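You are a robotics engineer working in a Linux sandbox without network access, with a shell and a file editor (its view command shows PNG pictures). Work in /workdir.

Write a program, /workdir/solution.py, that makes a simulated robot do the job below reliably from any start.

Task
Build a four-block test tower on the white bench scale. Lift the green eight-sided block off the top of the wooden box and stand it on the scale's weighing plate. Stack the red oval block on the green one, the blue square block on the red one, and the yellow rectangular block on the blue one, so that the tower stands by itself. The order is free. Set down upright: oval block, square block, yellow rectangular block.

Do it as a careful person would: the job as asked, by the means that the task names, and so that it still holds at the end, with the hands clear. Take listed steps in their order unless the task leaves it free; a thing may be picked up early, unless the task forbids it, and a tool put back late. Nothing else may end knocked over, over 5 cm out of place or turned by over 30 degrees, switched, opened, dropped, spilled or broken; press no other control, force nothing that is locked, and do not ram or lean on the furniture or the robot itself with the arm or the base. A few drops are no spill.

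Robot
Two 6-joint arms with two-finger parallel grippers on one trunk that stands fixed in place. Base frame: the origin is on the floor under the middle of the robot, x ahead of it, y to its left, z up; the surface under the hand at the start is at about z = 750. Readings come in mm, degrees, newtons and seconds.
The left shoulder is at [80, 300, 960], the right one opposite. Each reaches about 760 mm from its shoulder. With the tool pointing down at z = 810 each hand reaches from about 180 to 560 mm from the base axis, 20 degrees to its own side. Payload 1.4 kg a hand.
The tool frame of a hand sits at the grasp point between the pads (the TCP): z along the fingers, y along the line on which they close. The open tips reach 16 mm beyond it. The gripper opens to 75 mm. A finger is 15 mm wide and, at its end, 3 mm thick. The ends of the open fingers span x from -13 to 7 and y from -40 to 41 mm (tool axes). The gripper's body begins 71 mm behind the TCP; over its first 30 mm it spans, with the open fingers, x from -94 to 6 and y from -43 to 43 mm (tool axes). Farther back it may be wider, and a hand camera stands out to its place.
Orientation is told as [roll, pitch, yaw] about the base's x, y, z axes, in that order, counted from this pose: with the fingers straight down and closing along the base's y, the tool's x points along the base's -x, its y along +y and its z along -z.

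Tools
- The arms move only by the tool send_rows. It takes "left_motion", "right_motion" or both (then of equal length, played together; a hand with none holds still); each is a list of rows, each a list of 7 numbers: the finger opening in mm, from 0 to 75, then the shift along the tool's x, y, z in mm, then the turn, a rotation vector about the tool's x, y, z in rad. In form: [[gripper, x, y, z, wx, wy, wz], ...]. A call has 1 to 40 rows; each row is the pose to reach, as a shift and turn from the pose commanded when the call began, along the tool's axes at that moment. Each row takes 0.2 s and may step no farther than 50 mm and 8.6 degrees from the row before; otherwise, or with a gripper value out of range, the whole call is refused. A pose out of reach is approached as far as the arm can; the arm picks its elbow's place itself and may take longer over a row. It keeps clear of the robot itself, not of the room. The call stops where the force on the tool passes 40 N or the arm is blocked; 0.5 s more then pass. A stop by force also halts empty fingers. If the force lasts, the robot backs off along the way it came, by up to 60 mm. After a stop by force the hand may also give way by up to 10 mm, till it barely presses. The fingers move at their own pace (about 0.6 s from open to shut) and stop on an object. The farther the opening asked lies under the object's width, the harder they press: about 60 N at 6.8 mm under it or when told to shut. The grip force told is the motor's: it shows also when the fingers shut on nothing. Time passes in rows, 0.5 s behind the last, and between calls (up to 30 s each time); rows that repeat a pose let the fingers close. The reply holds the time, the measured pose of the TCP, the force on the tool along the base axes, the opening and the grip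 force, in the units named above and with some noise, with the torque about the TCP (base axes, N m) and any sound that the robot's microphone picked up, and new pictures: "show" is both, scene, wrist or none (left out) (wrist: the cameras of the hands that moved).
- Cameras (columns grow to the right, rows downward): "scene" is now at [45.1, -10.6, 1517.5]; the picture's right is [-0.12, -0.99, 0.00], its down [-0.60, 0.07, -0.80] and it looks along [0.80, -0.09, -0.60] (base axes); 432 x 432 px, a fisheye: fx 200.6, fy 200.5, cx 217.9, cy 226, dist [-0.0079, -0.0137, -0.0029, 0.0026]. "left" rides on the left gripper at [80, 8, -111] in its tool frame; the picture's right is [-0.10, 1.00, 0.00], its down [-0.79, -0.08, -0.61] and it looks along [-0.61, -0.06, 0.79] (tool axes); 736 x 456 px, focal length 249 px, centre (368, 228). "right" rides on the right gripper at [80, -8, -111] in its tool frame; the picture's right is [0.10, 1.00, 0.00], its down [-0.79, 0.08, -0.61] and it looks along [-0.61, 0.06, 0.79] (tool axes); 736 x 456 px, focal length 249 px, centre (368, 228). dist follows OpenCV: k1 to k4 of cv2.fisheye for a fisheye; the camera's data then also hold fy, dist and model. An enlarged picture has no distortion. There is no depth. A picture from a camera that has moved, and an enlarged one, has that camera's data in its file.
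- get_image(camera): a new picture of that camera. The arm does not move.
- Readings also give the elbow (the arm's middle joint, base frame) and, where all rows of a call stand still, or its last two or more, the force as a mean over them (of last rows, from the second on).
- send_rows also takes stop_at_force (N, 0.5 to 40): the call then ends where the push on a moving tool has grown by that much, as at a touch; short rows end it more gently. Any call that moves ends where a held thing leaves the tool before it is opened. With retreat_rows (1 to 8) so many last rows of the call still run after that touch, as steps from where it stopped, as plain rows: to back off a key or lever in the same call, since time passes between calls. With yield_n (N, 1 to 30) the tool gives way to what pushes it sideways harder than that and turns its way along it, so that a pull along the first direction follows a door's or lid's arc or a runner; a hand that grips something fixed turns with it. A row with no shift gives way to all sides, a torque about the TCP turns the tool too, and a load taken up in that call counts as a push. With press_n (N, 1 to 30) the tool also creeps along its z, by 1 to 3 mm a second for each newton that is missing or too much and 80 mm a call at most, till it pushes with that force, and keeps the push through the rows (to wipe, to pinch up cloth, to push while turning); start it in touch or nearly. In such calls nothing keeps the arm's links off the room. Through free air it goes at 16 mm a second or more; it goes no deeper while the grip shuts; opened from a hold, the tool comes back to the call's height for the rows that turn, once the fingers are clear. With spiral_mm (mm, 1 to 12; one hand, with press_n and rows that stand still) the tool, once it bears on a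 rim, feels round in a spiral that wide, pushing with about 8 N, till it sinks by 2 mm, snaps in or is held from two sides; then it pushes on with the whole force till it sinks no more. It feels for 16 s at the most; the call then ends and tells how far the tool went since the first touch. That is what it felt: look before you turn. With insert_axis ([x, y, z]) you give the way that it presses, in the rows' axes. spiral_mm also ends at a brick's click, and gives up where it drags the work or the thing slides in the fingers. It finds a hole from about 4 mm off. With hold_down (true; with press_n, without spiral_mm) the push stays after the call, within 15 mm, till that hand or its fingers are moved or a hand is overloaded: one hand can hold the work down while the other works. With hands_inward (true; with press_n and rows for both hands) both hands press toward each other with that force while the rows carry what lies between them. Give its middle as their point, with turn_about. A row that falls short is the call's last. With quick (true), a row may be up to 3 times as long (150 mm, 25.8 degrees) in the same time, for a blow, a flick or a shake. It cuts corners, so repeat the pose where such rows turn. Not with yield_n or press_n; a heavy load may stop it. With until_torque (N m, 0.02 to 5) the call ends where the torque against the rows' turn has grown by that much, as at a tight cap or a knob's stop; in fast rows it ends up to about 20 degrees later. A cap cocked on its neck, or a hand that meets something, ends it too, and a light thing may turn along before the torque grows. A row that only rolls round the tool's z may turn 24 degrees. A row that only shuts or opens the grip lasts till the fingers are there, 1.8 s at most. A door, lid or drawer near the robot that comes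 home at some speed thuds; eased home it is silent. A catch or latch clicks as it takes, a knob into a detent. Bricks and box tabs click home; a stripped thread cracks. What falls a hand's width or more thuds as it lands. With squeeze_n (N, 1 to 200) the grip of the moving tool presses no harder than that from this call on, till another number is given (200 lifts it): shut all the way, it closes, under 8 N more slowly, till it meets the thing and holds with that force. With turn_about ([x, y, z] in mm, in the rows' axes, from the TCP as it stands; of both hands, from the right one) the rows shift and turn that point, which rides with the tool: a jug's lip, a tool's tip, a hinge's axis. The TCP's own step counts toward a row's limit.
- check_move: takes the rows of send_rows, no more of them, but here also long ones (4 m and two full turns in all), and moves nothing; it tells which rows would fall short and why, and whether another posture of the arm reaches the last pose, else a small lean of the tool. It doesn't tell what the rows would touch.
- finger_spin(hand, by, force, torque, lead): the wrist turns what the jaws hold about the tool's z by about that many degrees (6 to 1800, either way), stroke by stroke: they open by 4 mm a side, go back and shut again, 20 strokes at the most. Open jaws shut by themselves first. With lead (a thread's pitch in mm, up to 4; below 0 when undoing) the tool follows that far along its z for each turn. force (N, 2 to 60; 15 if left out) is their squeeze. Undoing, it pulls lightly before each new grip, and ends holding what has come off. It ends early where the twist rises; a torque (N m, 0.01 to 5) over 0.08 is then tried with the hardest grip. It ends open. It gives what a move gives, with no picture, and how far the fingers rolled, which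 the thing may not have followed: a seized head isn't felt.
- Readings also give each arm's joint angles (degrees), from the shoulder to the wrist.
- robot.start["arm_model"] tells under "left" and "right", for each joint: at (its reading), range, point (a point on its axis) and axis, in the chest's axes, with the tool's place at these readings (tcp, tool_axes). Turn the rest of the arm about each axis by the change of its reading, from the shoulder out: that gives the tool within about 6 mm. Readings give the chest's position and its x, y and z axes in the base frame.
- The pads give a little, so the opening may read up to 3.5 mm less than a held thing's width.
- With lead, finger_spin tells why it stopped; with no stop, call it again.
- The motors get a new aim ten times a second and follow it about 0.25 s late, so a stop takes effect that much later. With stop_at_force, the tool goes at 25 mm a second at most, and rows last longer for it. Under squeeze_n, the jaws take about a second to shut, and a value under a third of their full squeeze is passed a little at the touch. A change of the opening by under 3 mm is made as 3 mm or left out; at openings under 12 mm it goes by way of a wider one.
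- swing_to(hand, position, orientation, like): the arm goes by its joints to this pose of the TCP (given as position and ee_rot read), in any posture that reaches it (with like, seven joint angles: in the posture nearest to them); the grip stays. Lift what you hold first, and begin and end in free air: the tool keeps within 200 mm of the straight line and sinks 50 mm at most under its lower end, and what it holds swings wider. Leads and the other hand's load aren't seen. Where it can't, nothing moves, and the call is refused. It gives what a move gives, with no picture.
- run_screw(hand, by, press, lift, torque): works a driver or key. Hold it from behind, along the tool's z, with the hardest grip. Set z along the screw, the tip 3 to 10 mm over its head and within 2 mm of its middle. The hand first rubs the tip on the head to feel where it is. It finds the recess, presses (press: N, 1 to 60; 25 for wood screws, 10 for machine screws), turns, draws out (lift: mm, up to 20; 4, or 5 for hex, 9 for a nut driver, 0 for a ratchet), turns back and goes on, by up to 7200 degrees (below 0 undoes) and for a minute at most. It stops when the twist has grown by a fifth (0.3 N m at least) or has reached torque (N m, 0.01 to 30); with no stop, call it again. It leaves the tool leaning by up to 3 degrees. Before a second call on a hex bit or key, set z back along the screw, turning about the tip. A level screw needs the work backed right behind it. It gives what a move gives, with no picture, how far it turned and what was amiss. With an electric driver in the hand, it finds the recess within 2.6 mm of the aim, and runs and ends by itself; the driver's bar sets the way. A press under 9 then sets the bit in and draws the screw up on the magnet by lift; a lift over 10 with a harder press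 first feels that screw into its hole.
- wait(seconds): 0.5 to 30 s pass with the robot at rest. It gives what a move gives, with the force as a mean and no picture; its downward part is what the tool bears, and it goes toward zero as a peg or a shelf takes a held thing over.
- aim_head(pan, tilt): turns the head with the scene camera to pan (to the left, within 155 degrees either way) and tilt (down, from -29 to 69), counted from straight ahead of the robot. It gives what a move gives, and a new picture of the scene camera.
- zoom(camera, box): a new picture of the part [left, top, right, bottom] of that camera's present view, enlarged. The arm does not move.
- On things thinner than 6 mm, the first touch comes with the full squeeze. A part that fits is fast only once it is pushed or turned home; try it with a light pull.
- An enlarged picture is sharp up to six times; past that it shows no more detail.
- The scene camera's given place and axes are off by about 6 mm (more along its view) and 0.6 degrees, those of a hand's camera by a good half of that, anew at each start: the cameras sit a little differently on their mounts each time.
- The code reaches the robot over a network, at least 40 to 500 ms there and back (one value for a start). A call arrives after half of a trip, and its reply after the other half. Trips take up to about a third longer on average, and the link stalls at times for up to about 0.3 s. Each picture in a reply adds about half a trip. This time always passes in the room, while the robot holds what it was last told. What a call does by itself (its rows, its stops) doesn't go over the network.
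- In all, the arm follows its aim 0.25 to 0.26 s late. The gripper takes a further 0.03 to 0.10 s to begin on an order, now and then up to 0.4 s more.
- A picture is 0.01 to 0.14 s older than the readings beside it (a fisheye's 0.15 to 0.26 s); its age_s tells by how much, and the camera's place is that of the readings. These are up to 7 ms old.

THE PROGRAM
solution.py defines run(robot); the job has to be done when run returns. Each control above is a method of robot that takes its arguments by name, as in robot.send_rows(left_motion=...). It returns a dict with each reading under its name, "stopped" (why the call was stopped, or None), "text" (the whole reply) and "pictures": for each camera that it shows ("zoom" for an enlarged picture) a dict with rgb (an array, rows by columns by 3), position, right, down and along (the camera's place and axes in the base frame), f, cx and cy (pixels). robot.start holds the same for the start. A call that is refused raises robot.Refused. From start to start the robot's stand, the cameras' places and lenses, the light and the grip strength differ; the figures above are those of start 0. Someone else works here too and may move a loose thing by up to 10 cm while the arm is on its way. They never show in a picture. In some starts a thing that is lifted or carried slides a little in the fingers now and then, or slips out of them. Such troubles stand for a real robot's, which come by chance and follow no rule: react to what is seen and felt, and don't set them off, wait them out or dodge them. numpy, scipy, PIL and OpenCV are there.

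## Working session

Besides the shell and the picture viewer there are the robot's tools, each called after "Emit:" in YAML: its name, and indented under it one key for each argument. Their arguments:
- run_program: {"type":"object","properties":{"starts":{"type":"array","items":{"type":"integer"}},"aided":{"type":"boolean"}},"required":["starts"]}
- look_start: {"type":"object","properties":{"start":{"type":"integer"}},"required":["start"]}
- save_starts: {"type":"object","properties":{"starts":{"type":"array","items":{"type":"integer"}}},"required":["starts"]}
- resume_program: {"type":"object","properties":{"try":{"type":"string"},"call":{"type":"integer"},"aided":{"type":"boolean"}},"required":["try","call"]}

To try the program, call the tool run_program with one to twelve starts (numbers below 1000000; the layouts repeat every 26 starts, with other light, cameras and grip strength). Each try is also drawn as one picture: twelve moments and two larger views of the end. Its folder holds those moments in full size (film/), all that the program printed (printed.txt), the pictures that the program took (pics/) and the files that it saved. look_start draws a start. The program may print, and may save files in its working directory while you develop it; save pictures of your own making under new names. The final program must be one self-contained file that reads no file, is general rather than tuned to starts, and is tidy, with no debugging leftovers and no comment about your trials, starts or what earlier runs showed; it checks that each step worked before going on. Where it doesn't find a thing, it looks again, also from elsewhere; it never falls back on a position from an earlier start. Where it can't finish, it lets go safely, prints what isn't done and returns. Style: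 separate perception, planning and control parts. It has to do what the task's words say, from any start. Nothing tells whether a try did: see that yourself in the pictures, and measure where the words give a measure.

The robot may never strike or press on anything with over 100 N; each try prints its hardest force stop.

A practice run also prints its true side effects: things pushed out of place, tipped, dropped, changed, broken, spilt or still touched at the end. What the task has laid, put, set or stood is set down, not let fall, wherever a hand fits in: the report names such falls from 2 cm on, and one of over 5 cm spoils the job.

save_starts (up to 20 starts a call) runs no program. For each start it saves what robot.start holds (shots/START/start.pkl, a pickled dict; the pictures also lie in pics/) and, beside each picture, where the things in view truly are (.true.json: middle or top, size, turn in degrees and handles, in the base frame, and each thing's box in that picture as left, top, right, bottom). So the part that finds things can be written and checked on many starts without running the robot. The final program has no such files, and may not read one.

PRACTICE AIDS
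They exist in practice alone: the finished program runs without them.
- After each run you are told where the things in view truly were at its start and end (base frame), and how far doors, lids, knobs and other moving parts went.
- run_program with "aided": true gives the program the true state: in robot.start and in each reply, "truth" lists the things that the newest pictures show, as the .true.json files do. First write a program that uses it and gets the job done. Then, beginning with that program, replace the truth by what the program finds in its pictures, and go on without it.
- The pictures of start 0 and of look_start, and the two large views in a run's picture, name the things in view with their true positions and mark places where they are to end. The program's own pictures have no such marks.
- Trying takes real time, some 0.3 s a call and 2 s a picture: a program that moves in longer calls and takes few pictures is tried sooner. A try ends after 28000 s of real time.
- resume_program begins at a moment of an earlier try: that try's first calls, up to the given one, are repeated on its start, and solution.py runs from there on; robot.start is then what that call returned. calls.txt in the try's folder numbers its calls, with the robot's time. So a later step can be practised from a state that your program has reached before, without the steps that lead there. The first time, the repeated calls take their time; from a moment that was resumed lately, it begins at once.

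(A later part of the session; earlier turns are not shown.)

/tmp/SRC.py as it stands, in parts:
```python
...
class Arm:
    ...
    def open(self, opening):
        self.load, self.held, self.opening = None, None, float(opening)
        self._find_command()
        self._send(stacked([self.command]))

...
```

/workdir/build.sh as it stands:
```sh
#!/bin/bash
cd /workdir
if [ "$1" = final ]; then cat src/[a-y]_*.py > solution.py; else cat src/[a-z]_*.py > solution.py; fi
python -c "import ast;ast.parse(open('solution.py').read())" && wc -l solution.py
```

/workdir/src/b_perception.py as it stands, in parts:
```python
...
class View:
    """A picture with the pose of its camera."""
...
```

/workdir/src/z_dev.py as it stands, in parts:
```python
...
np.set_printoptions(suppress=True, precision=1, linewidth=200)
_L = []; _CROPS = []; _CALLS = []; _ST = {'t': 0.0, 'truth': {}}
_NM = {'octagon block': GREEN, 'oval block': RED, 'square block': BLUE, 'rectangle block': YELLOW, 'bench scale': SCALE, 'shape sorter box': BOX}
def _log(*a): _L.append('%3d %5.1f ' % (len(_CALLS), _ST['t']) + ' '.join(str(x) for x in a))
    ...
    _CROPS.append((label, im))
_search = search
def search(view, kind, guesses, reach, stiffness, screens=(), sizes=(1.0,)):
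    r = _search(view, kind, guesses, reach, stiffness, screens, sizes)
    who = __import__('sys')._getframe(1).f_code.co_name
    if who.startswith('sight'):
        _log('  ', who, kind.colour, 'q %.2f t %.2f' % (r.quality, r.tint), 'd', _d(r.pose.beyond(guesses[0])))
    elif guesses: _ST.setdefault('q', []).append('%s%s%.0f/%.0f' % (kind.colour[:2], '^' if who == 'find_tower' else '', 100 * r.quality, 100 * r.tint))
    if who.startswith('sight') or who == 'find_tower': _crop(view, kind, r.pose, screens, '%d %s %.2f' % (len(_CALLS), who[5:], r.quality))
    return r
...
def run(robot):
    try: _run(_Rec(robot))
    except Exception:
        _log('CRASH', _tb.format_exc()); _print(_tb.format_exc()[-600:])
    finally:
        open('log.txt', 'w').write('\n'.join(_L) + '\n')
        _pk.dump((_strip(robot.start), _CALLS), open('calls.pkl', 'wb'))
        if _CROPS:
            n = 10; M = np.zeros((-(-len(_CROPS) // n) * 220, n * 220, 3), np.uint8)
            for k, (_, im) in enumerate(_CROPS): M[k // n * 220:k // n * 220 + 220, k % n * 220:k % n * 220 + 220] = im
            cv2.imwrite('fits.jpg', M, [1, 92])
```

```bash
cd /workdir && for s in 0 2; do echo == $s; grep -E "PLAN|RELEASE|GRASP|PRINT|STOP|SOUND|   true|   seen" runs/006_start$s/log.txt | sed 's/ play .*//' | cut -c1-260; done
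```

```text
== 0
 10   8.7    seen white [ 563.7 -149.5  765.5]; wood [613.   90.1 821.5]; green [588.1  46.4 913. ]; red [544.5 246.3 770. ]; blue [426.3   9.1 764. ] lying; yellow [445.7 197.4 770. ] tower 0
 10   8.7    true green [594.0, 47.0, 913.0] y-90.0 t0; red [550.0, 250.0, 770.0] y-90.0 t0; blue [430.0, 10.0, 764.0] y-90.0 t90; yellow [450.0, 200.0, 770.0] y-90.0 t0; white [570.0, -150.0, 759.0] y-90.0 t0; wood [618.0, 92.0, 821.0] y-74.0 t0
 10   8.7 PLAN green right tower 1.2 [584.  42. 917.] hd 47 lean 50 -> [ 579. -154.  792.] hd 60 lean 50 err [0. 0. 0. 0. 0. 0.]
 26  38.6 GRASP green w 32.5 N 41.6 held [-0.   1.2  8.3] err [-12.2  -9.1  -2.1  -0.7  -0.5  -0. ]
 45  59.5 RELEASE green [ 581.1 -150.5  788.7] tilt 0.6 TRUE [588.0, -152.0, 788.0] y-76.0 t1
 54  70.9    seen white [ 563.6 -149.4  765.5]; wood [612.7  90.1 821.5]; green [ 582.1 -151.1  788. ]; red [544.4 246.4 770. ]; blue [426.2   9.1 764. ] lying; yellow [445.6 197.4 770. ] tower 1
 54  70.9    true green [588.0, -152.0, 788.0] y-76.0 t0; red [550.0, 250.0, 770.0] y-90.0 t0; blue [430.0, 10.0, 764.0] y-90.0 t90; yellow [450.0, 200.0, 770.0] y-90.0 t0; white [570.0, -150.0, 759.0] y-90.0 t0; wood [618.0, 92.0, 821.0] y-74.0 t0
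 54  70.9 PLAN red left relay 4.1 [541. 246. 776.] hd 5 lean 25 -> [417.  75. 776.] hd -0 lean 25 err [0. 0. 0. 0. 0. 0.]
 64  91.0 GRASP red w 29.8 N 41.8 held [0.9 0.6 7.8] err [-6.8 -5.9  2.2  0.4 -1.1 -0. ]
 75 110.0 RELEASE red [420.4  75.5 770.9] tilt 0.2 TRUE [427.0, 79.0, 770.0] y-88.0 t0
 84 120.2    seen white [ 563.6 -149.4  765.5]; wood [612.9  90.2 821.5]; green [ 582.1 -151.1  788. ]; red [422.9  78.  770. ]; blue [426.2   9.3 764. ] lying; yellow [445.6 197.4 770. ] tower 1
 84 120.2    true green [588.0, -152.0, 788.0] y-76.0 t0; red [427.0, 79.0, 770.0] y-88.0 t0; blue [430.0, 10.0, 764.0] y-90.0 t90; yellow [450.0, 200.0, 770.0] y-90.0 t0; white [570.0, -150.0, 759.0] y-90.0 t0; wood [618.0, 92.0, 821.0] y-74.0 t0
 84 120.2 PLAN red right tower 0.6 [419.  78. 776.] hd 4 lean 30 -> [ 579. -152.  834.] hd 15 lean 30 err [-12.6  -8.7   2.4  -0.2  -1.   -0. ]
 92 139.2 GRASP red w 29.8 N 41.8 held [1.  1.  7.4] err [-10.4  -4.9  -1.6  -1.2  -0.2  -0. ]
105 158.7 RELEASE red [ 582.  -151.6  828.7] tilt 0.1 TRUE [589.0, -152.0, 829.0] y-75.0 t0
114 170.9    seen white [ 563.6 -149.4  765.5]; wood [612.7  90.1 821.5]; red [ 583.1 -150.9  828. ]; green [ 582.1 -151.2  788. ]; blue [426.2   9.1 764. ] lying; yellow [445.6 197.4 770. ] tower 2
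114 170.9    true green [588.0, -152.0, 788.0] y-75.0 t0; red [589.0, -152.0, 828.0] y-75.0 t0; blue [430.0, 10.0, 764.0] y-90.0 t90; yellow [450.0, 200.0, 770.0] y-90.0 t0; white [570.0, -150.0, 759.0] y-90.0 t0; wood [618.0, 92.0, 821.0] y-74.0 t0
114 170.9 PLAN blue right relay 5.9 [422.   9. 774.] hd 1 lean 20 -> [ 459. -329.  774.] hd 76 lean 20 err [-12.7  -4.2   2.5   0.1  -0.9  -0. ]
123 192.0 GRASP blue w 27.6 N 41.2 held [ 0.5  0.1 10.9] err [-9.9 -2.8  1.7 -0.3  0.6 -0. ]
134 211.8 RELEASE blue [ 461.  -325.4  761.8] tilt 90.0 TRUE [468.0, -328.0, 765.0] y-14.0 t91
142 223.0    seen white [ 563.6 -149.4  765.5]; wood [612.8  90.1 821.5]; red [ 583.1 -150.9  828. ]; green [ 582.1 -151.2  788. ]; blue [ 464.4 -326.2  764. ] lying; yellow [445.6 197.4 770. ] tower 2
142 223.0    true green [588.0, -152.0, 788.0] y-75.0 t0; red [589.0, -152.0, 828.0] y-75.0 t0; blue [468.0, -327.0, 764.0] y-14.0 t90; yellow [450.0, 200.0, 770.0] y-90.0 t0; white [570.0, -150.0, 759.0] y-90.0 t0; wood [618.0, 92.0, 821.0] y-74.0 t0
142 223.0 PLAN blue right tower 2.7 [ 463. -332.  776.] hd -104 lean -25 -> [ 572. -154.  873.] hd 15 lean 65 err [-9.9 -2.8  1.7 -0.3  0.6 -0. ]
152 242.1 GRASP blue w 27.6 N 41.8 held [ 1.8  1.1 13. ] err [-2.6  2.  10.3 -0.4  0.7 -0. ]
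166 265.1 RELEASE blue [ 584.9 -151.   869. ] tilt 0.7 TRUE [591.0, -151.0, 869.0] y105.0 t3
173 275.3    seen white [ 563.5 -149.4  765.5]; wood [612.6  90.1 821.5]; blue [ 585.8 -150.   868. ]; red [ 583.5 -150.9  828. ]; green [ 582.2 -151.1  788. ]; yellow [445.6 197.4 770. ] tower 3
173 275.3    true green [588.0, -151.0, 788.0] y-76.0 t0; red [589.0, -151.0, 828.0] y-75.0 t0; blue [592.0, -151.0, 868.0] y105.0 t0; yellow [450.0, 200.0, 770.0] y-90.0 t0; white [570.0, -150.0, 759.0] y-90.0 t0; wood [618.0, 92.0, 821.0] y-74.0 t0
173 275.3 PLAN yellow left relay 2.9 [443. 197. 776.] hd 0 lean 25 -> [457.  25. 776.] hd -0 lean 25 err [-6.8 -5.9  2.2  0.4 -1.1 -0. ]
182 293.4 GRASP yellow w 23.2 N 41.1 held [-0.6 -0.3  6.1] err [-5.4 -2.1  3.   0.4 -1.  -0. ]
191 307.9 RELEASE yellow [460.2  25.2 771.7] tilt 0.1 TRUE [465.0, 26.0, 770.0] y-88.0 t1
199 320.5    seen white [ 563.5 -149.4  765.5]; wood [612.8  90.2 821.5]; blue [ 585.8 -150.   868. ]; red [ 583.5 -150.9  828. ]; green [ 582.3 -151.2  788. ]; yellow [460.1  25.4 770. ] tower 3
199 320.5    true green [588.0, -151.0, 788.0] y-76.0 t0; red [589.0, -151.0, 828.0] y-75.0 t0; blue [592.0, -151.0, 868.0] y105.0 t0; yellow [464.0, 26.0, 770.0] y-88.0 t0; white [570.0, -150.0, 759.0] y-90.0 t0; wood [618.0, 92.0, 821.0] y-74.0 t0
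199 320.5 PLAN yellow right tower 0.2 [456.  25. 776.] hd 4 lean 35 -> [ 582. -151.  914.] hd 15 lean 35 err [-15.8  -4.8  -0.7   0.3  -0.6  -0. ]
207 338.9 GRASP yellow w 23.2 N 41.0 held [1.5 0.2 6.7] err [-10.   -3.9  -1.   -0.5   0.8  -0. ]
217 353.2 RELEASE yellow [ 585.7 -150.   910. ] tilt 0.4 TRUE [595.0, -150.0, 909.0] y-74.0 t2
224 365.8    seen white [ 563.5 -149.4  765.5]; wood [612.7  90.1 821.5]; yellow [ 588.7 -148.7  908. ]; blue [ 586.6 -149.6  868. ]; red [ 584.  -150.6  828. ]; green [ 582.4 -151.   788. ] tower 4
224 365.8    true green [588.0, -151.0, 788.0] y-76.0 t0; red [590.0, -151.0, 828.0] y-75.0 t0; blue [592.0, -150.0, 868.0] y105.0 t0; yellow [595.0, -150.0, 908.0] y-75.0 t0; white [570.0, -150.0, 759.0] y-90.0 t0; wood [618.0, 92.0, 821.0] y-74.0 t0
224 365.8 PRINT The tower stands: green, red, blue and yellow on the scale.
== 2
 10   8.8    seen white [ 524.9 -237.9  765.5]; wood [576.4  -0.1 821.5]; green [550.2 -45.  913. ]; red [509.6 158.6 770. ]; blue [387.6 -80.6 764. ] lying; yellow [409.4 108.8 770. ] tower 0
 10   8.8    true green [544.0, -53.0, 913.0] y-90.0 t0; red [500.0, 150.0, 770.0] y-90.0 t0; blue [380.0, -90.0, 764.0] y-90.0 t90; yellow [400.0, 100.0, 770.0] y-90.0 t0; white [520.0, -250.0, 759.0] y-90.0 t0; wood [568.0, -8.0, 821.0] y-74.0 t0
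 10   8.8 PLAN green right tower 0.3 [547. -48. 919.] hd 45 lean 35 -> [ 539. -238.  794.] hd -0 lean 35 err [0. 0. 0. 0. 0. 0.]
 21  31.7 GRASP green w 32.7 N 49.9 held [1.  0.9 9. ] err [ 6.2  7.7  3.7  1.5 -1.6 -0. ]
 37  50.4 RELEASE green [ 541.7 -238.6  788.3] tilt 0.2 TRUE [536.0, -250.0, 788.0] y-132.0 t1
 46  60.7    seen white [ 525.1 -237.8  765.5]; wood [576.3  -0.  821.5]; green [ 542.2 -238.   788. ]; red [509.7 158.7 770. ]; blue [387.7 -80.6 764. ] lying; yellow [409.5 108.9 770. ] tower 1
 46  60.7    true green [537.0, -250.0, 788.0] y-131.0 t0; red [500.0, 150.0, 770.0] y-90.0 t0; blue [380.0, -90.0, 764.0] y-90.0 t90; yellow [400.0, 100.0, 770.0] y-90.0 t0; white [520.0, -250.0, 759.0] y-90.0 t0; wood [568.0, -8.0, 821.0] y-74.0 t0
 46  60.7 PLAN red left relay 3.2 [507. 159. 776.] hd 3 lean 25 -> [397.   0. 776.] hd -0 lean 25 err [0. 0. 0. 0. 0. 0.]
 56  80.8 GRASP red w 29.7 N 50.3 held [-0.1 -0.9  6.3] err [ 8.6  2.8  5.3  1.2 -4.2  0. ]
 66  98.1 RELEASE red [400.4   1.  772.2] tilt 0.2 TRUE [388.0, -13.0, 770.0] y-92.0 t1
 76 111.0    seen white [ 525.1 -237.8  765.5]; wood [576.5   0.  821.5]; green [ 542.2 -238.   788. ]; red [396.6  -3.4 770. ]; blue [387.8 -80.5 764. ] lying; yellow [409.7 109.1 770. ] tower 1
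 76 111.0    true green [537.0, -250.0, 788.0] y-131.0 t0; red [388.0, -13.0, 770.0] y-92.0 t0; blue [380.0, -90.0, 764.0] y-90.0 t90; yellow [400.0, 100.0, 770.0] y-90.0 t0; white [520.0, -250.0, 759.0] y-90.0 t0; wood [568.0, -8.0, 821.0] y-74.0 t0
 76 111.0 PLAN red right tower 0.3 [394.  -3. 776.] hd -1 lean 25 -> [ 539. -238.  834.] hd -0 lean 25 err [ 4.4  9.4  5.8  1.5 -2.3  0. ]
 89 134.8 GRASP red w 29.7 N 50.2 held [0.8 1.1 7.2] err [ 6.2 10.3 -0.6  2.3 -0.5 -0. ]
102 154.1 RELEASE red [ 542.6 -237.8  828.4] tilt 0.3 TRUE [538.0, -249.0, 828.0] y-89.0 t1
110 163.9    seen white [ 525.1 -237.8  765.5]; wood [576.5  -0.  821.5]; red [ 543.  -237.8  828. ]; green [ 542.4 -238.1  788. ]; blue [387.7 -80.6 764. ] lying; yellow [409.7 109.1 770. ] tower 2
110 163.9    true green [537.0, -250.0, 788.0] y-132.0 t0; red [538.0, -249.0, 828.0] y-89.0 t0; blue [380.0, -90.0, 764.0] y-90.0 t90; yellow [400.0, 100.0, 770.0] y-90.0 t0; white [520.0, -250.0, 759.0] y-90.0 t0; wood [568.0, -8.0, 821.0] y-74.0 t0
110 163.9 PLAN blue left relay 6.2 [383. -80. 774.] hd -2 lean 25 -> [396.   3. 774.] hd -32 lean 25 err [ 8.6  2.8  5.3  1.2 -4.2  0. ]
121 187.5 GRASP blue w 27.5 N 50.2 held [ 1.3 -1.  11.3] err [ 2.4 -2.4  2.9 -0.7 -3.1  0. ]
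132 205.3 RELEASE blue [400.    1.  763.3] tilt 89.9 TRUE [396.0, -7.0, 765.0] y-124.0 t92
140 216.4    seen white [ 525.2 -237.8  765.5]; wood [576.2   0.  821.5]; red [ 543.  -237.8  828. ]; green [ 542.4 -238.1  788. ]; blue [404.5   3.  764. ] lying; yellow [409.7 109.1 770. ] tower 2
140 216.4    true green [537.0, -250.0, 788.0] y-132.0 t0; red [538.0, -249.0, 828.0] y-89.0 t0; blue [396.0, -7.0, 764.0] y-125.0 t90; yellow [400.0, 100.0, 770.0] y-90.0 t0; white [520.0, -250.0, 759.0] y-90.0 t0; wood [568.0, -8.0, 821.0] y-74.0 t0
140 216.4 PLAN blue right tower 2.9 [399.   7. 776.] hd 145 lean -30 -> [ 533. -244.  875.] hd 30 lean 60 err [ 4.4 10.6  3.6  2.  -3.2  0. ]
153 243.6 GRASP blue w 27.5 N 49.4 held [ 1.3 -0.3 13.6] err [ 4.  10.5 -8.5  2.1  1.6 -0. ]
162 262.6 PRINT the red oval block is not where it was expected
169 272.1    seen white [ 525.2 -237.8  765.5]; wood [576.5  -0.  821.5]; red [ 543.  -237.8  828. ]; green [ 542.4 -238.1  788. ]; yellow [409.7 109.1 770. ] tower 2
169 272.1    true green [537.0, -250.0, 788.0] y-132.0 t0; red [538.0, -249.0, 828.0] y-89.0 t0; blue [430.0, -368.0, 857.0] y81.0 t39; yellow [400.0, 100.0, 770.0] y-90.0 t0; white [520.0, -250.0, 759.0] y-90.0 t0; wood [568.0, -8.0, 821.0] y-74.0 t0
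169 272.1 PLAN blue right tower 1.3 held -> [ 533. -249.  876.] hd 45 lean 62 err [-5.4  6.1 12.7 -0.3 -2.  -0. ]
183 293.0 RELEASE blue [ 542.8 -239.4  868.7] tilt 1.0 TRUE [539.0, -250.0, 868.0] y136.0 t2
190 304.0    seen white [ 525.  -237.8  765.5]; wood [576.6  -0.1 821.5]; blue [ 544.  -238.5  868. ]; red [ 543.6 -238.3  828. ]; green [ 542.2 -238.2  788. ]; yellow [409.7 109.1 770. ] tower 3
190 304.0    true green [537.0, -250.0, 788.0] y-132.0 t0; red [539.0, -249.0, 828.0] y-89.0 t0; blue [540.0, -249.0, 868.0] y137.0 t0; yellow [400.0, 100.0, 770.0] y-90.0 t0; white [520.0, -250.0, 759.0] y-90.0 t0; wood [568.0, -8.0, 821.0] y-74.0 t0
190 304.0 PLAN yellow right tower 0.8 [406. 109. 776.] hd 1 lean 30 -> [ 540. -239.  914.] hd -0 lean 30 err [-1.6  6.  11.9  1.4 -4.4 -0.1]
203 328.3 GRASP yellow w 23.2 N 50.6 held [1.4 2.  7.2] err [ 7.2  9.9 -2.6  1.6 -2.4 -0.1]
218 351.2 RELEASE yellow [ 545.7 -238.2  908.6] tilt 2.2 TRUE [546.0, -249.0, 908.0] y-89.0 t1
225 362.3    seen white [ 525.1 -237.8  765.5]; wood [576.5  -0.1 821.5]; yellow [ 547.9 -237.7  908. ]; blue [ 546.2 -238.3  868. ]; red [ 544.9 -237.9  828. ]; green [ 543.  -237.9  788. ] tower 4
225 362.3    true green [537.0, -249.0, 788.0] y-132.0 t0; red [540.0, -249.0, 828.0] y-89.0 t0; blue [542.0, -249.0, 868.0] y137.0 t0; yellow [544.0, -249.0, 908.0] y-89.0 t0; white [520.0, -250.0, 759.0] y-90.0 t0; wood [568.0, -8.0, 821.0] y-74.0 t0
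225 362.3 PRINT The tower stands: green, red, blue and yellow on the scale.
```

View /workdir/runs/006_start2/film.png

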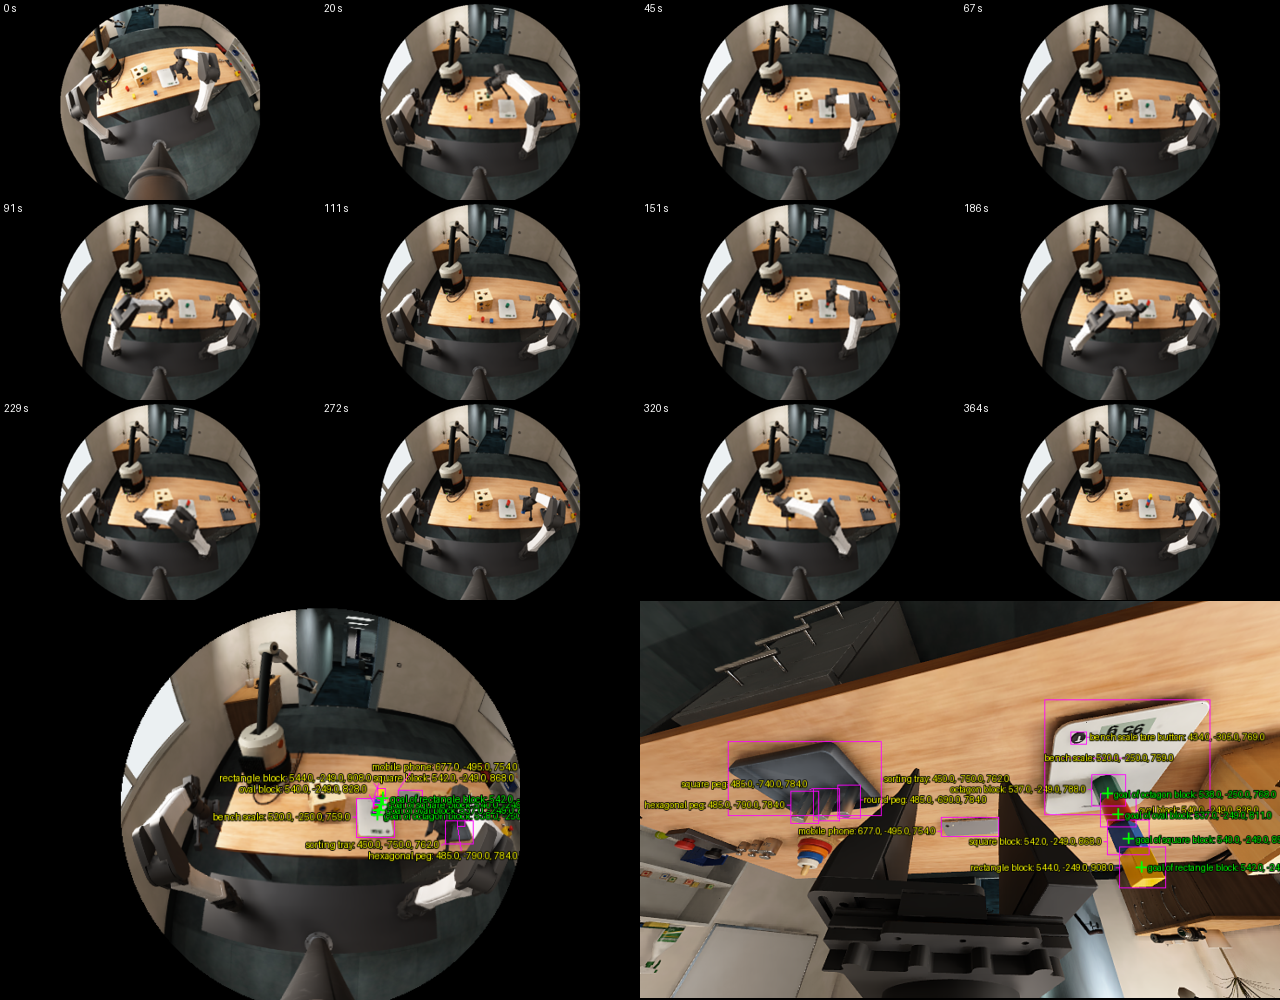

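```bash
cd /workdir && awk '$1>=153 && $1<=184 || $1>=203 && $1<=220' runs/006_start2/log.txt | grep -v "seen\|   true\|SURVEY" | cut -c1-230
```

```text
153 243.6 GRASP blue w 27.5 N 49.4 held [ 1.3 -0.3 13.6] err [ 4.  10.5 -8.5  2.1  1.6 -0. ]
154 245.6   move r 14.0 [398.   8. 811.] off [-0.5  1.   0.5  0.1 -0.   0.3] w 27.5 F [-0.8, -3.8, -1.5] TRUE [397.0, -7.0, 800.0] y-125.0 t90
155 254.1   move r 36.0 [ 473. -250.  983.] off [-1.   0.2  2.3 -0.5 -0.4 -0.1] w 27.5 F [3.7, 0.7, 0.9] TRUE [474.0, -254.0, 994.0] y122.0 t6
156 256.3   move r 36.0 [ 530. -244.  908.] off [-3.4 -0.4 -3.   0.   0.8 -0.1] w 27.5 F [-3.7, 0.2, 0.6] TRUE [531.0, -251.0, 919.0] y122.0 t5
157 256.3    sight_held blue q 0.99 t 0.85 d [ 2.8  2.5 -0.1 -0.3  0.5 -0. ]
157 256.3    sight_resting red q 0.97 t 0.96 d [  2.5   9.3 -22.6   2.5   3.2  -0.2]
158 258.8   move r 14.0 [ 529. -246.  909.] off [-1.1 -0.6 -1.9  0.2  0.3 -0. ] w 27.5 F [-4.2, 0.5, 0.5] TRUE [538.0, -246.0, 898.0] y122.0 t3
159 260.2   move r 14.0 [ 529. -245.  909.] off [-0.9  0.4 -1.4 -0.1  0.3  0.1] w 27.5 F [1.2, 0.3, -2.2] TRUE [538.0, -247.0, 898.0] y122.0 t2
160 260.2    sight_held blue q 0.98 t 0.89 d [ 0.1  0.1 -0.1 -0.3  0.5  0. ]
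160 260.2    sight_resting red q 0.84 t 0.86 d [ 0.6 -0.6  0.8 -0.1  0.4 -1. ]
161 262.6   move r 14.0 [ 529. -246.  889.] off [-1.1  0.2 -0.6 -0.1  0.4  0. ] w 27.5 F [0.1, 0.4, 2.6] TRUE [539.0, -247.0, 880.0] y122.0 t3
162 262.6    sight_held blue q 1.00 t 0.89 d [-0.3 -0.2 -0.1 -0.3  0.4  0. ]
162 262.6    sight_resting red q 0.51 t 0.96 d [ 0.5 -0.5 -3.   0.   0.4 -0.6]
162 262.6 PRINT the red oval block is not where it was expected
163 265.2   move r 14.0 [ 529. -245.  925.] off [-0.1  0.7  1.1 -0.  -0.   0.1] w 27.5 F [0.3, -0.1, -2.3] TRUE [539.0, -247.0, 915.0] y122.0 t2
164 267.0   move r 36.0 [ 529. -245.  961.] off [-0.4 -0.   0.4  0.  -0.1  0. ] w 27.5 F [0.9, 0.6, -2.8] TRUE [539.0, -247.0, 950.0] y122.0 t3
165 270.9   move r 36.0 [ 421. -361.  880.] off [ 0.8 -1.1 -0.3 -0.2  0.1 -0.3] w 27.5 F [-6.9, 1.8, -1.8] TRUE [430.0, -368.0, 857.0] y81.0 t39
169 272.1 PLAN blue right tower 1.3 held -> [ 533. -249.  876.] hd 45 lean 62 err [-5.4  6.1 12.7 -0.3 -2.  -0. ]
170 279.0   move r 36.0 [ 474. -255.  946.] off [ 0.4  0.1  0.3  0.1  0.2 -0.1] w 27.5 F [2.5, -0.3, -0.6] TRUE [482.0, -255.0, 936.0] y136.0 t4
171 280.8   move r 36.0 [ 532. -249.  911.] off [-0.4 -0.2  0.3  0.1  0.2 -0. ] w 27.5 F [-6.5, 0.3, 1.9] TRUE [541.0, -250.0, 902.0] y137.0 t4
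172 280.8    sight_held blue q 0.97 t 0.94 d [ 0.3  0.3 -0.  -0.1  0.1  0. ]
172 280.8    sight_resting red q 0.95 t 1.00 d [-7.5 -3.5  2.1 -1.3  2.4 11.3]
173 283.3   move r 14.0 [ 531. -247.  888.] off [-1.6  1.6 -1.4  0.   0.5 -0.1] w 27.5 F [-0.3, 0.1, 2.0] TRUE [535.0, -250.0, 881.0] y137.0 t1
174 284.7   move r 14.0 [ 532. -249.  888.] off [-0.6  0.1 -1.2  0.1  0.  -0.1] w 27.5 F [-3.1, 0.6, 0.4] TRUE [536.0, -249.0, 881.0] y137.0 t1
175 284.7    sight_held blue q 1.00 t 0.96 d [-0.6 -0.7 -0.1 -0.2  0.1  0. ]
175 284.7    sight_resting red q 0.89 t 0.90 d [-1.1 -3.4  0.9  0.2 -0.2 -0.8]
176 286.7   move r 14.0 [ 533. -247.  880.] off [-0.5  0.9  0.1 -0.3  0.1 -0.1] w 27.5 F [-0.5, 0.4, 2.1] TRUE [536.0, -251.0, 873.0] y137.0 t2
177 286.7    sight_held blue q 0.97 t 0.96 d [-0.2 -0.2 -0.1 -0.2  0.2  0. ]
177 286.7    sight_resting red q 0.79 t 0.93 d [ 1.5  1.5 -1.7 -0.3  0.3 -2. ]
178 288.7   move r 14.0 [ 533. -247.  880.] off [-0.5  0.9  0.5 -0.1 -0.3  0.2] w 27.5 F [-4.3, 0.0, 0.0] TRUE [538.0, -251.0, 872.0] y137.0 t2
179 288.7    sight_held blue q 0.98 t 0.97 d [-0.   0.  -0.  -0.1  0.2  0. ]
179 288.7    sight_resting red q 0.76 t 0.99 d [ 0.5  3.1 -0.7 -0.1  0.1 -0.3]
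180 290.8   move r 14.0 [ 534. -250.  879.] off [ 0.2 -1.5 -0.6 -0.  -0.1  0.1] w 27.5 F [-6.3, 0.5, 0.0] TRUE [539.0, -250.0, 870.0] y137.0 t2
181 290.8    sight_held blue q 0.98 t 0.96 d [-0.3 -0.2 -0.1 -0.1 -0.2  0.1]
181 290.8    sight_resting red q 0.79 t 0.99 d [ 0.1 -0.3  0.  -0.1 -0.1 -1.1]
182 293.0   move r 4.0 [ 534. -248.  877.] off [ 0.1 -0.4  1.6 -0.  -0.3 -0.2] w 27.5 F [-3.7, 0.3, 1.8] TRUE [539.0, -250.0, 868.0] y136.0 t2
183 293.0    sight_held blue q 0.96 t 0.97 d [-0.9 -1.  -0.3  0.5 -0.7  0. ]
183 293.0    sight_resting red q 0.92 t 0.98 d [-0.5  0.3 -0.3  0.1  0.  -0.2]
183 293.0 RELEASE blue [ 542.8 -239.4  868.7] tilt 1.0 TRUE [539.0, -250.0, 868.0] y136.0 t2 play [0.2 0.7 0.2 0.1 0.3 0.4 0.3 0.7 0.7 0.3 0.6 0.5]
184 294.8    after [ 534.2 -248.3  876.9]
203 328.3 GRASP yellow w 23.2 N 50.6 held [1.4 2.  7.2] err [ 7.2  9.9 -2.6  1.6 -2.4 -0.1]
204 330.3   move r 14.0 [410. 108. 809.] off [-0.2 -0.8 -2.6 -0.3  0.2  0.1] w 23.2 F [-0.3, -1.3, -3.1] TRUE [400.0, 100.0, 802.0] y-90.0 t0
205 333.2   move r 36.0 [370.  65. 987.] off [-0.7  2.5  2.2  0.6 -0.1  0.2] w 23.2 F [4.5, 5.5, 2.1] TRUE [360.0, 60.0, 980.0] y-90.0 t0
206 337.6   move r 36.0 [ 541. -240.  951.] off [-1.1  0.6  0.7  0.2  0.2  0.1] w 23.2 F [3.8, 0.9, 0.1] TRUE [533.0, -250.0, 951.0] y-89.0 t2
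207 337.6    sight_held yellow q 0.79 t 0.83 d [-2.8 -1.1  1.5 -0.1 -2.   0.2]
207 337.6    sight_resting blue q 0.95 t 0.86 d [ 4.3 -1.  -7.   0.   0.6 -2.4]
208 340.0   move r 14.0 [ 543. -239.  945.] off [-2.1  0.6 -3.4 -0.2  0.3  0. ] w 23.2 F [-10.2, -1.5, -3.2] TRUE [540.0, -249.0, 938.0] y-89.0 t1
209 341.4   move r 14.0 [ 545. -238.  948.] off [-0.1  1.  -0.5 -0.2  0.5  0.1] w 23.2 F [-5.4, 0.2, -2.4] TRUE [542.0, -249.0, 941.0] y-89.0 t1
210 341.4    sight_held yellow q 0.85 t 0.82 d [ 0.7 -0.8 -0.7 -0.3  1.   0.1]
210 341.4    sight_resting blue q 0.96 t 0.77 d [-0.8  0.2  0.4 -0.2  0.1  0. ]
211 343.8   move r 14.0 [ 545. -238.  929.] off [ 1.3  0.5  1.3 -0.1 -0.1 -0. ] w 23.2 F [7.5, 0.5, 2.1] TRUE [542.0, -249.0, 923.0] y-89.0 t1
212 343.8    sight_held yellow q 0.83 t 0.78 d [-1.7  0.2  0.6 -0.1  0.5 -0. ]
212 343.8    sight_resting blue q 1.00 t 0.73 d [-0.4  0.9  0.7  0.1 -0.2 -0.3]
213 345.9   move r 14.0 [ 545. -239.  918.] off [-0.9 -0.3  0.1 -0.   0.2  0. ] w 23.2 F [5.5, 0.5, 0.9] TRUE [541.0, -249.0, 912.0] y-89.0 t1
214 345.9    sight_held yellow q 0.94 t 0.79 d [-0.4 -0.1  0.2 -0.   0.2 -0. ]
214 345.9    sight_resting blue q 0.97 t 0.70 d [-0.  -0.5  0.2 -0.  -0.1  0. ]
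215 348.1   move r 4.0 [ 546. -238.  914.] off [-0.3  0.7  1.7 -0.  -0.2 -0. ] w 23.2 F [7.3, 1.0, 3.4] TRUE [542.0, -249.0, 909.0] y-89.0 t2
216 348.1    sight_held yellow q 0.85 t 0.76 d [-1.2 -0.1  2.1  0.  -3.1 -0.1]
216 348.1    sight_resting blue q 0.99 t 0.69 d [ 1.5  0.5 -0.5 -0.  -0.1 -0.1]
217 351.2   move r 4.0 [ 548. -239.  914.] off [ 1.  -0.2  4.8  0.  -0.7 -0. ] w 23.2 F [-5.4, -0.5, 0.0] TRUE [546.0, -249.0, 908.0] y-89.0 t1
218 351.2    sight_held yellow q 0.95 t 0.80 d [ 1.1  0.  -2.1 -0.   2.8  0. ]
218 351.2    sight_resting blue q 0.99 t 0.69 d [ 0.5 -0.5  0.1  0.1 -0.   0.1]
218 351.2 RELEASE yellow [ 545.7 -238.2  908.6] tilt 2.2 TRUE [546.0, -249.0, 908.0] y-89.0 t1 play [0.1 0.5 0.7 0.3 0.3 0.1 0.3 1.  0.4 0.7 0.3 0.3]
219 353.1    after [ 547.9 -238.6  913.9]
220 355.7   move r 14.0 [ 519. -239.  972.] off [-0.1 -0.7 -0.1  0.   0.   0.3] w 54.0 F [0.1, -1.3, -1.9] 
```

View /workdir/runs/006_start2/fits.jpg

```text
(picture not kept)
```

```bash
cd /workdir && ls runs/006_start2/pics | head -8 && ls runs/006_start2/pics | wc -l && sed -n 1,6p runs/006_start2/calls.txt | cut -c1-150 && du -sh runs/006_start2 && df -h . | tail -1 && nproc
python - <<'E'
import re
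p='src/z_dev.py'; s=open(p).read()
s=s.replace("_L = []; _CROPS = [];","_L = []; _SEARCHES = []; _CROPS = [];")
s=s.replace("    if who.startswith('sight'):\n        _log(","""    _t = lambda P: None if P is None else (P.p, P.R)
    if who.startswith('sight') or len(guesses) < 40: _SEARCHES.append(dict(who=who, call=len(_CALLS), pic=view.tag, camera=_t(view.camera), kind=kind.colour, guesses=[_t(g) for g in guesses], reach=reach, stiffness=stiffness, sizes=sizes,
        screens=[(s.corners, _t(w)) for s, w in screens], result=(_t(r.pose), r.quality, r.tint), truth={k.colour: dict(v) for k, v in _ST['truth'].items()}))
    if who.startswith('sight'):
        _log(""")
s=s.replace("_search = search\n","""_vinit = View.__init__
def _vinit1(self, picture, camera): _vinit(self, picture, camera); self.tag = len(_CALLS)
View.__init__ = _vinit1
_search = search
""")
s=s.replace("open('calls.pkl', 'wb'))","open('calls.pkl', 'wb')); _pk.dump(_SEARCHES, open('searches.pkl', 'wb'))")
open(p,'w').write(s)
E
./build.sh
```

```text
000_left.json
000_left.png
000_right.json
000_right.png
000_scene.json
000_scene.png
006_scene.json
006_scene.png
194
1 0.9 s swing_to
2 3.6 s send_rows
3 4.6 s swing_to
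4 7.2 s send_rows
5 8.8 s aim_head
6 9.2 s zoom
36M	runs/006_start2
/dev/vda        252G  1.9G   80G   3% /
2
1501 solution.py
```

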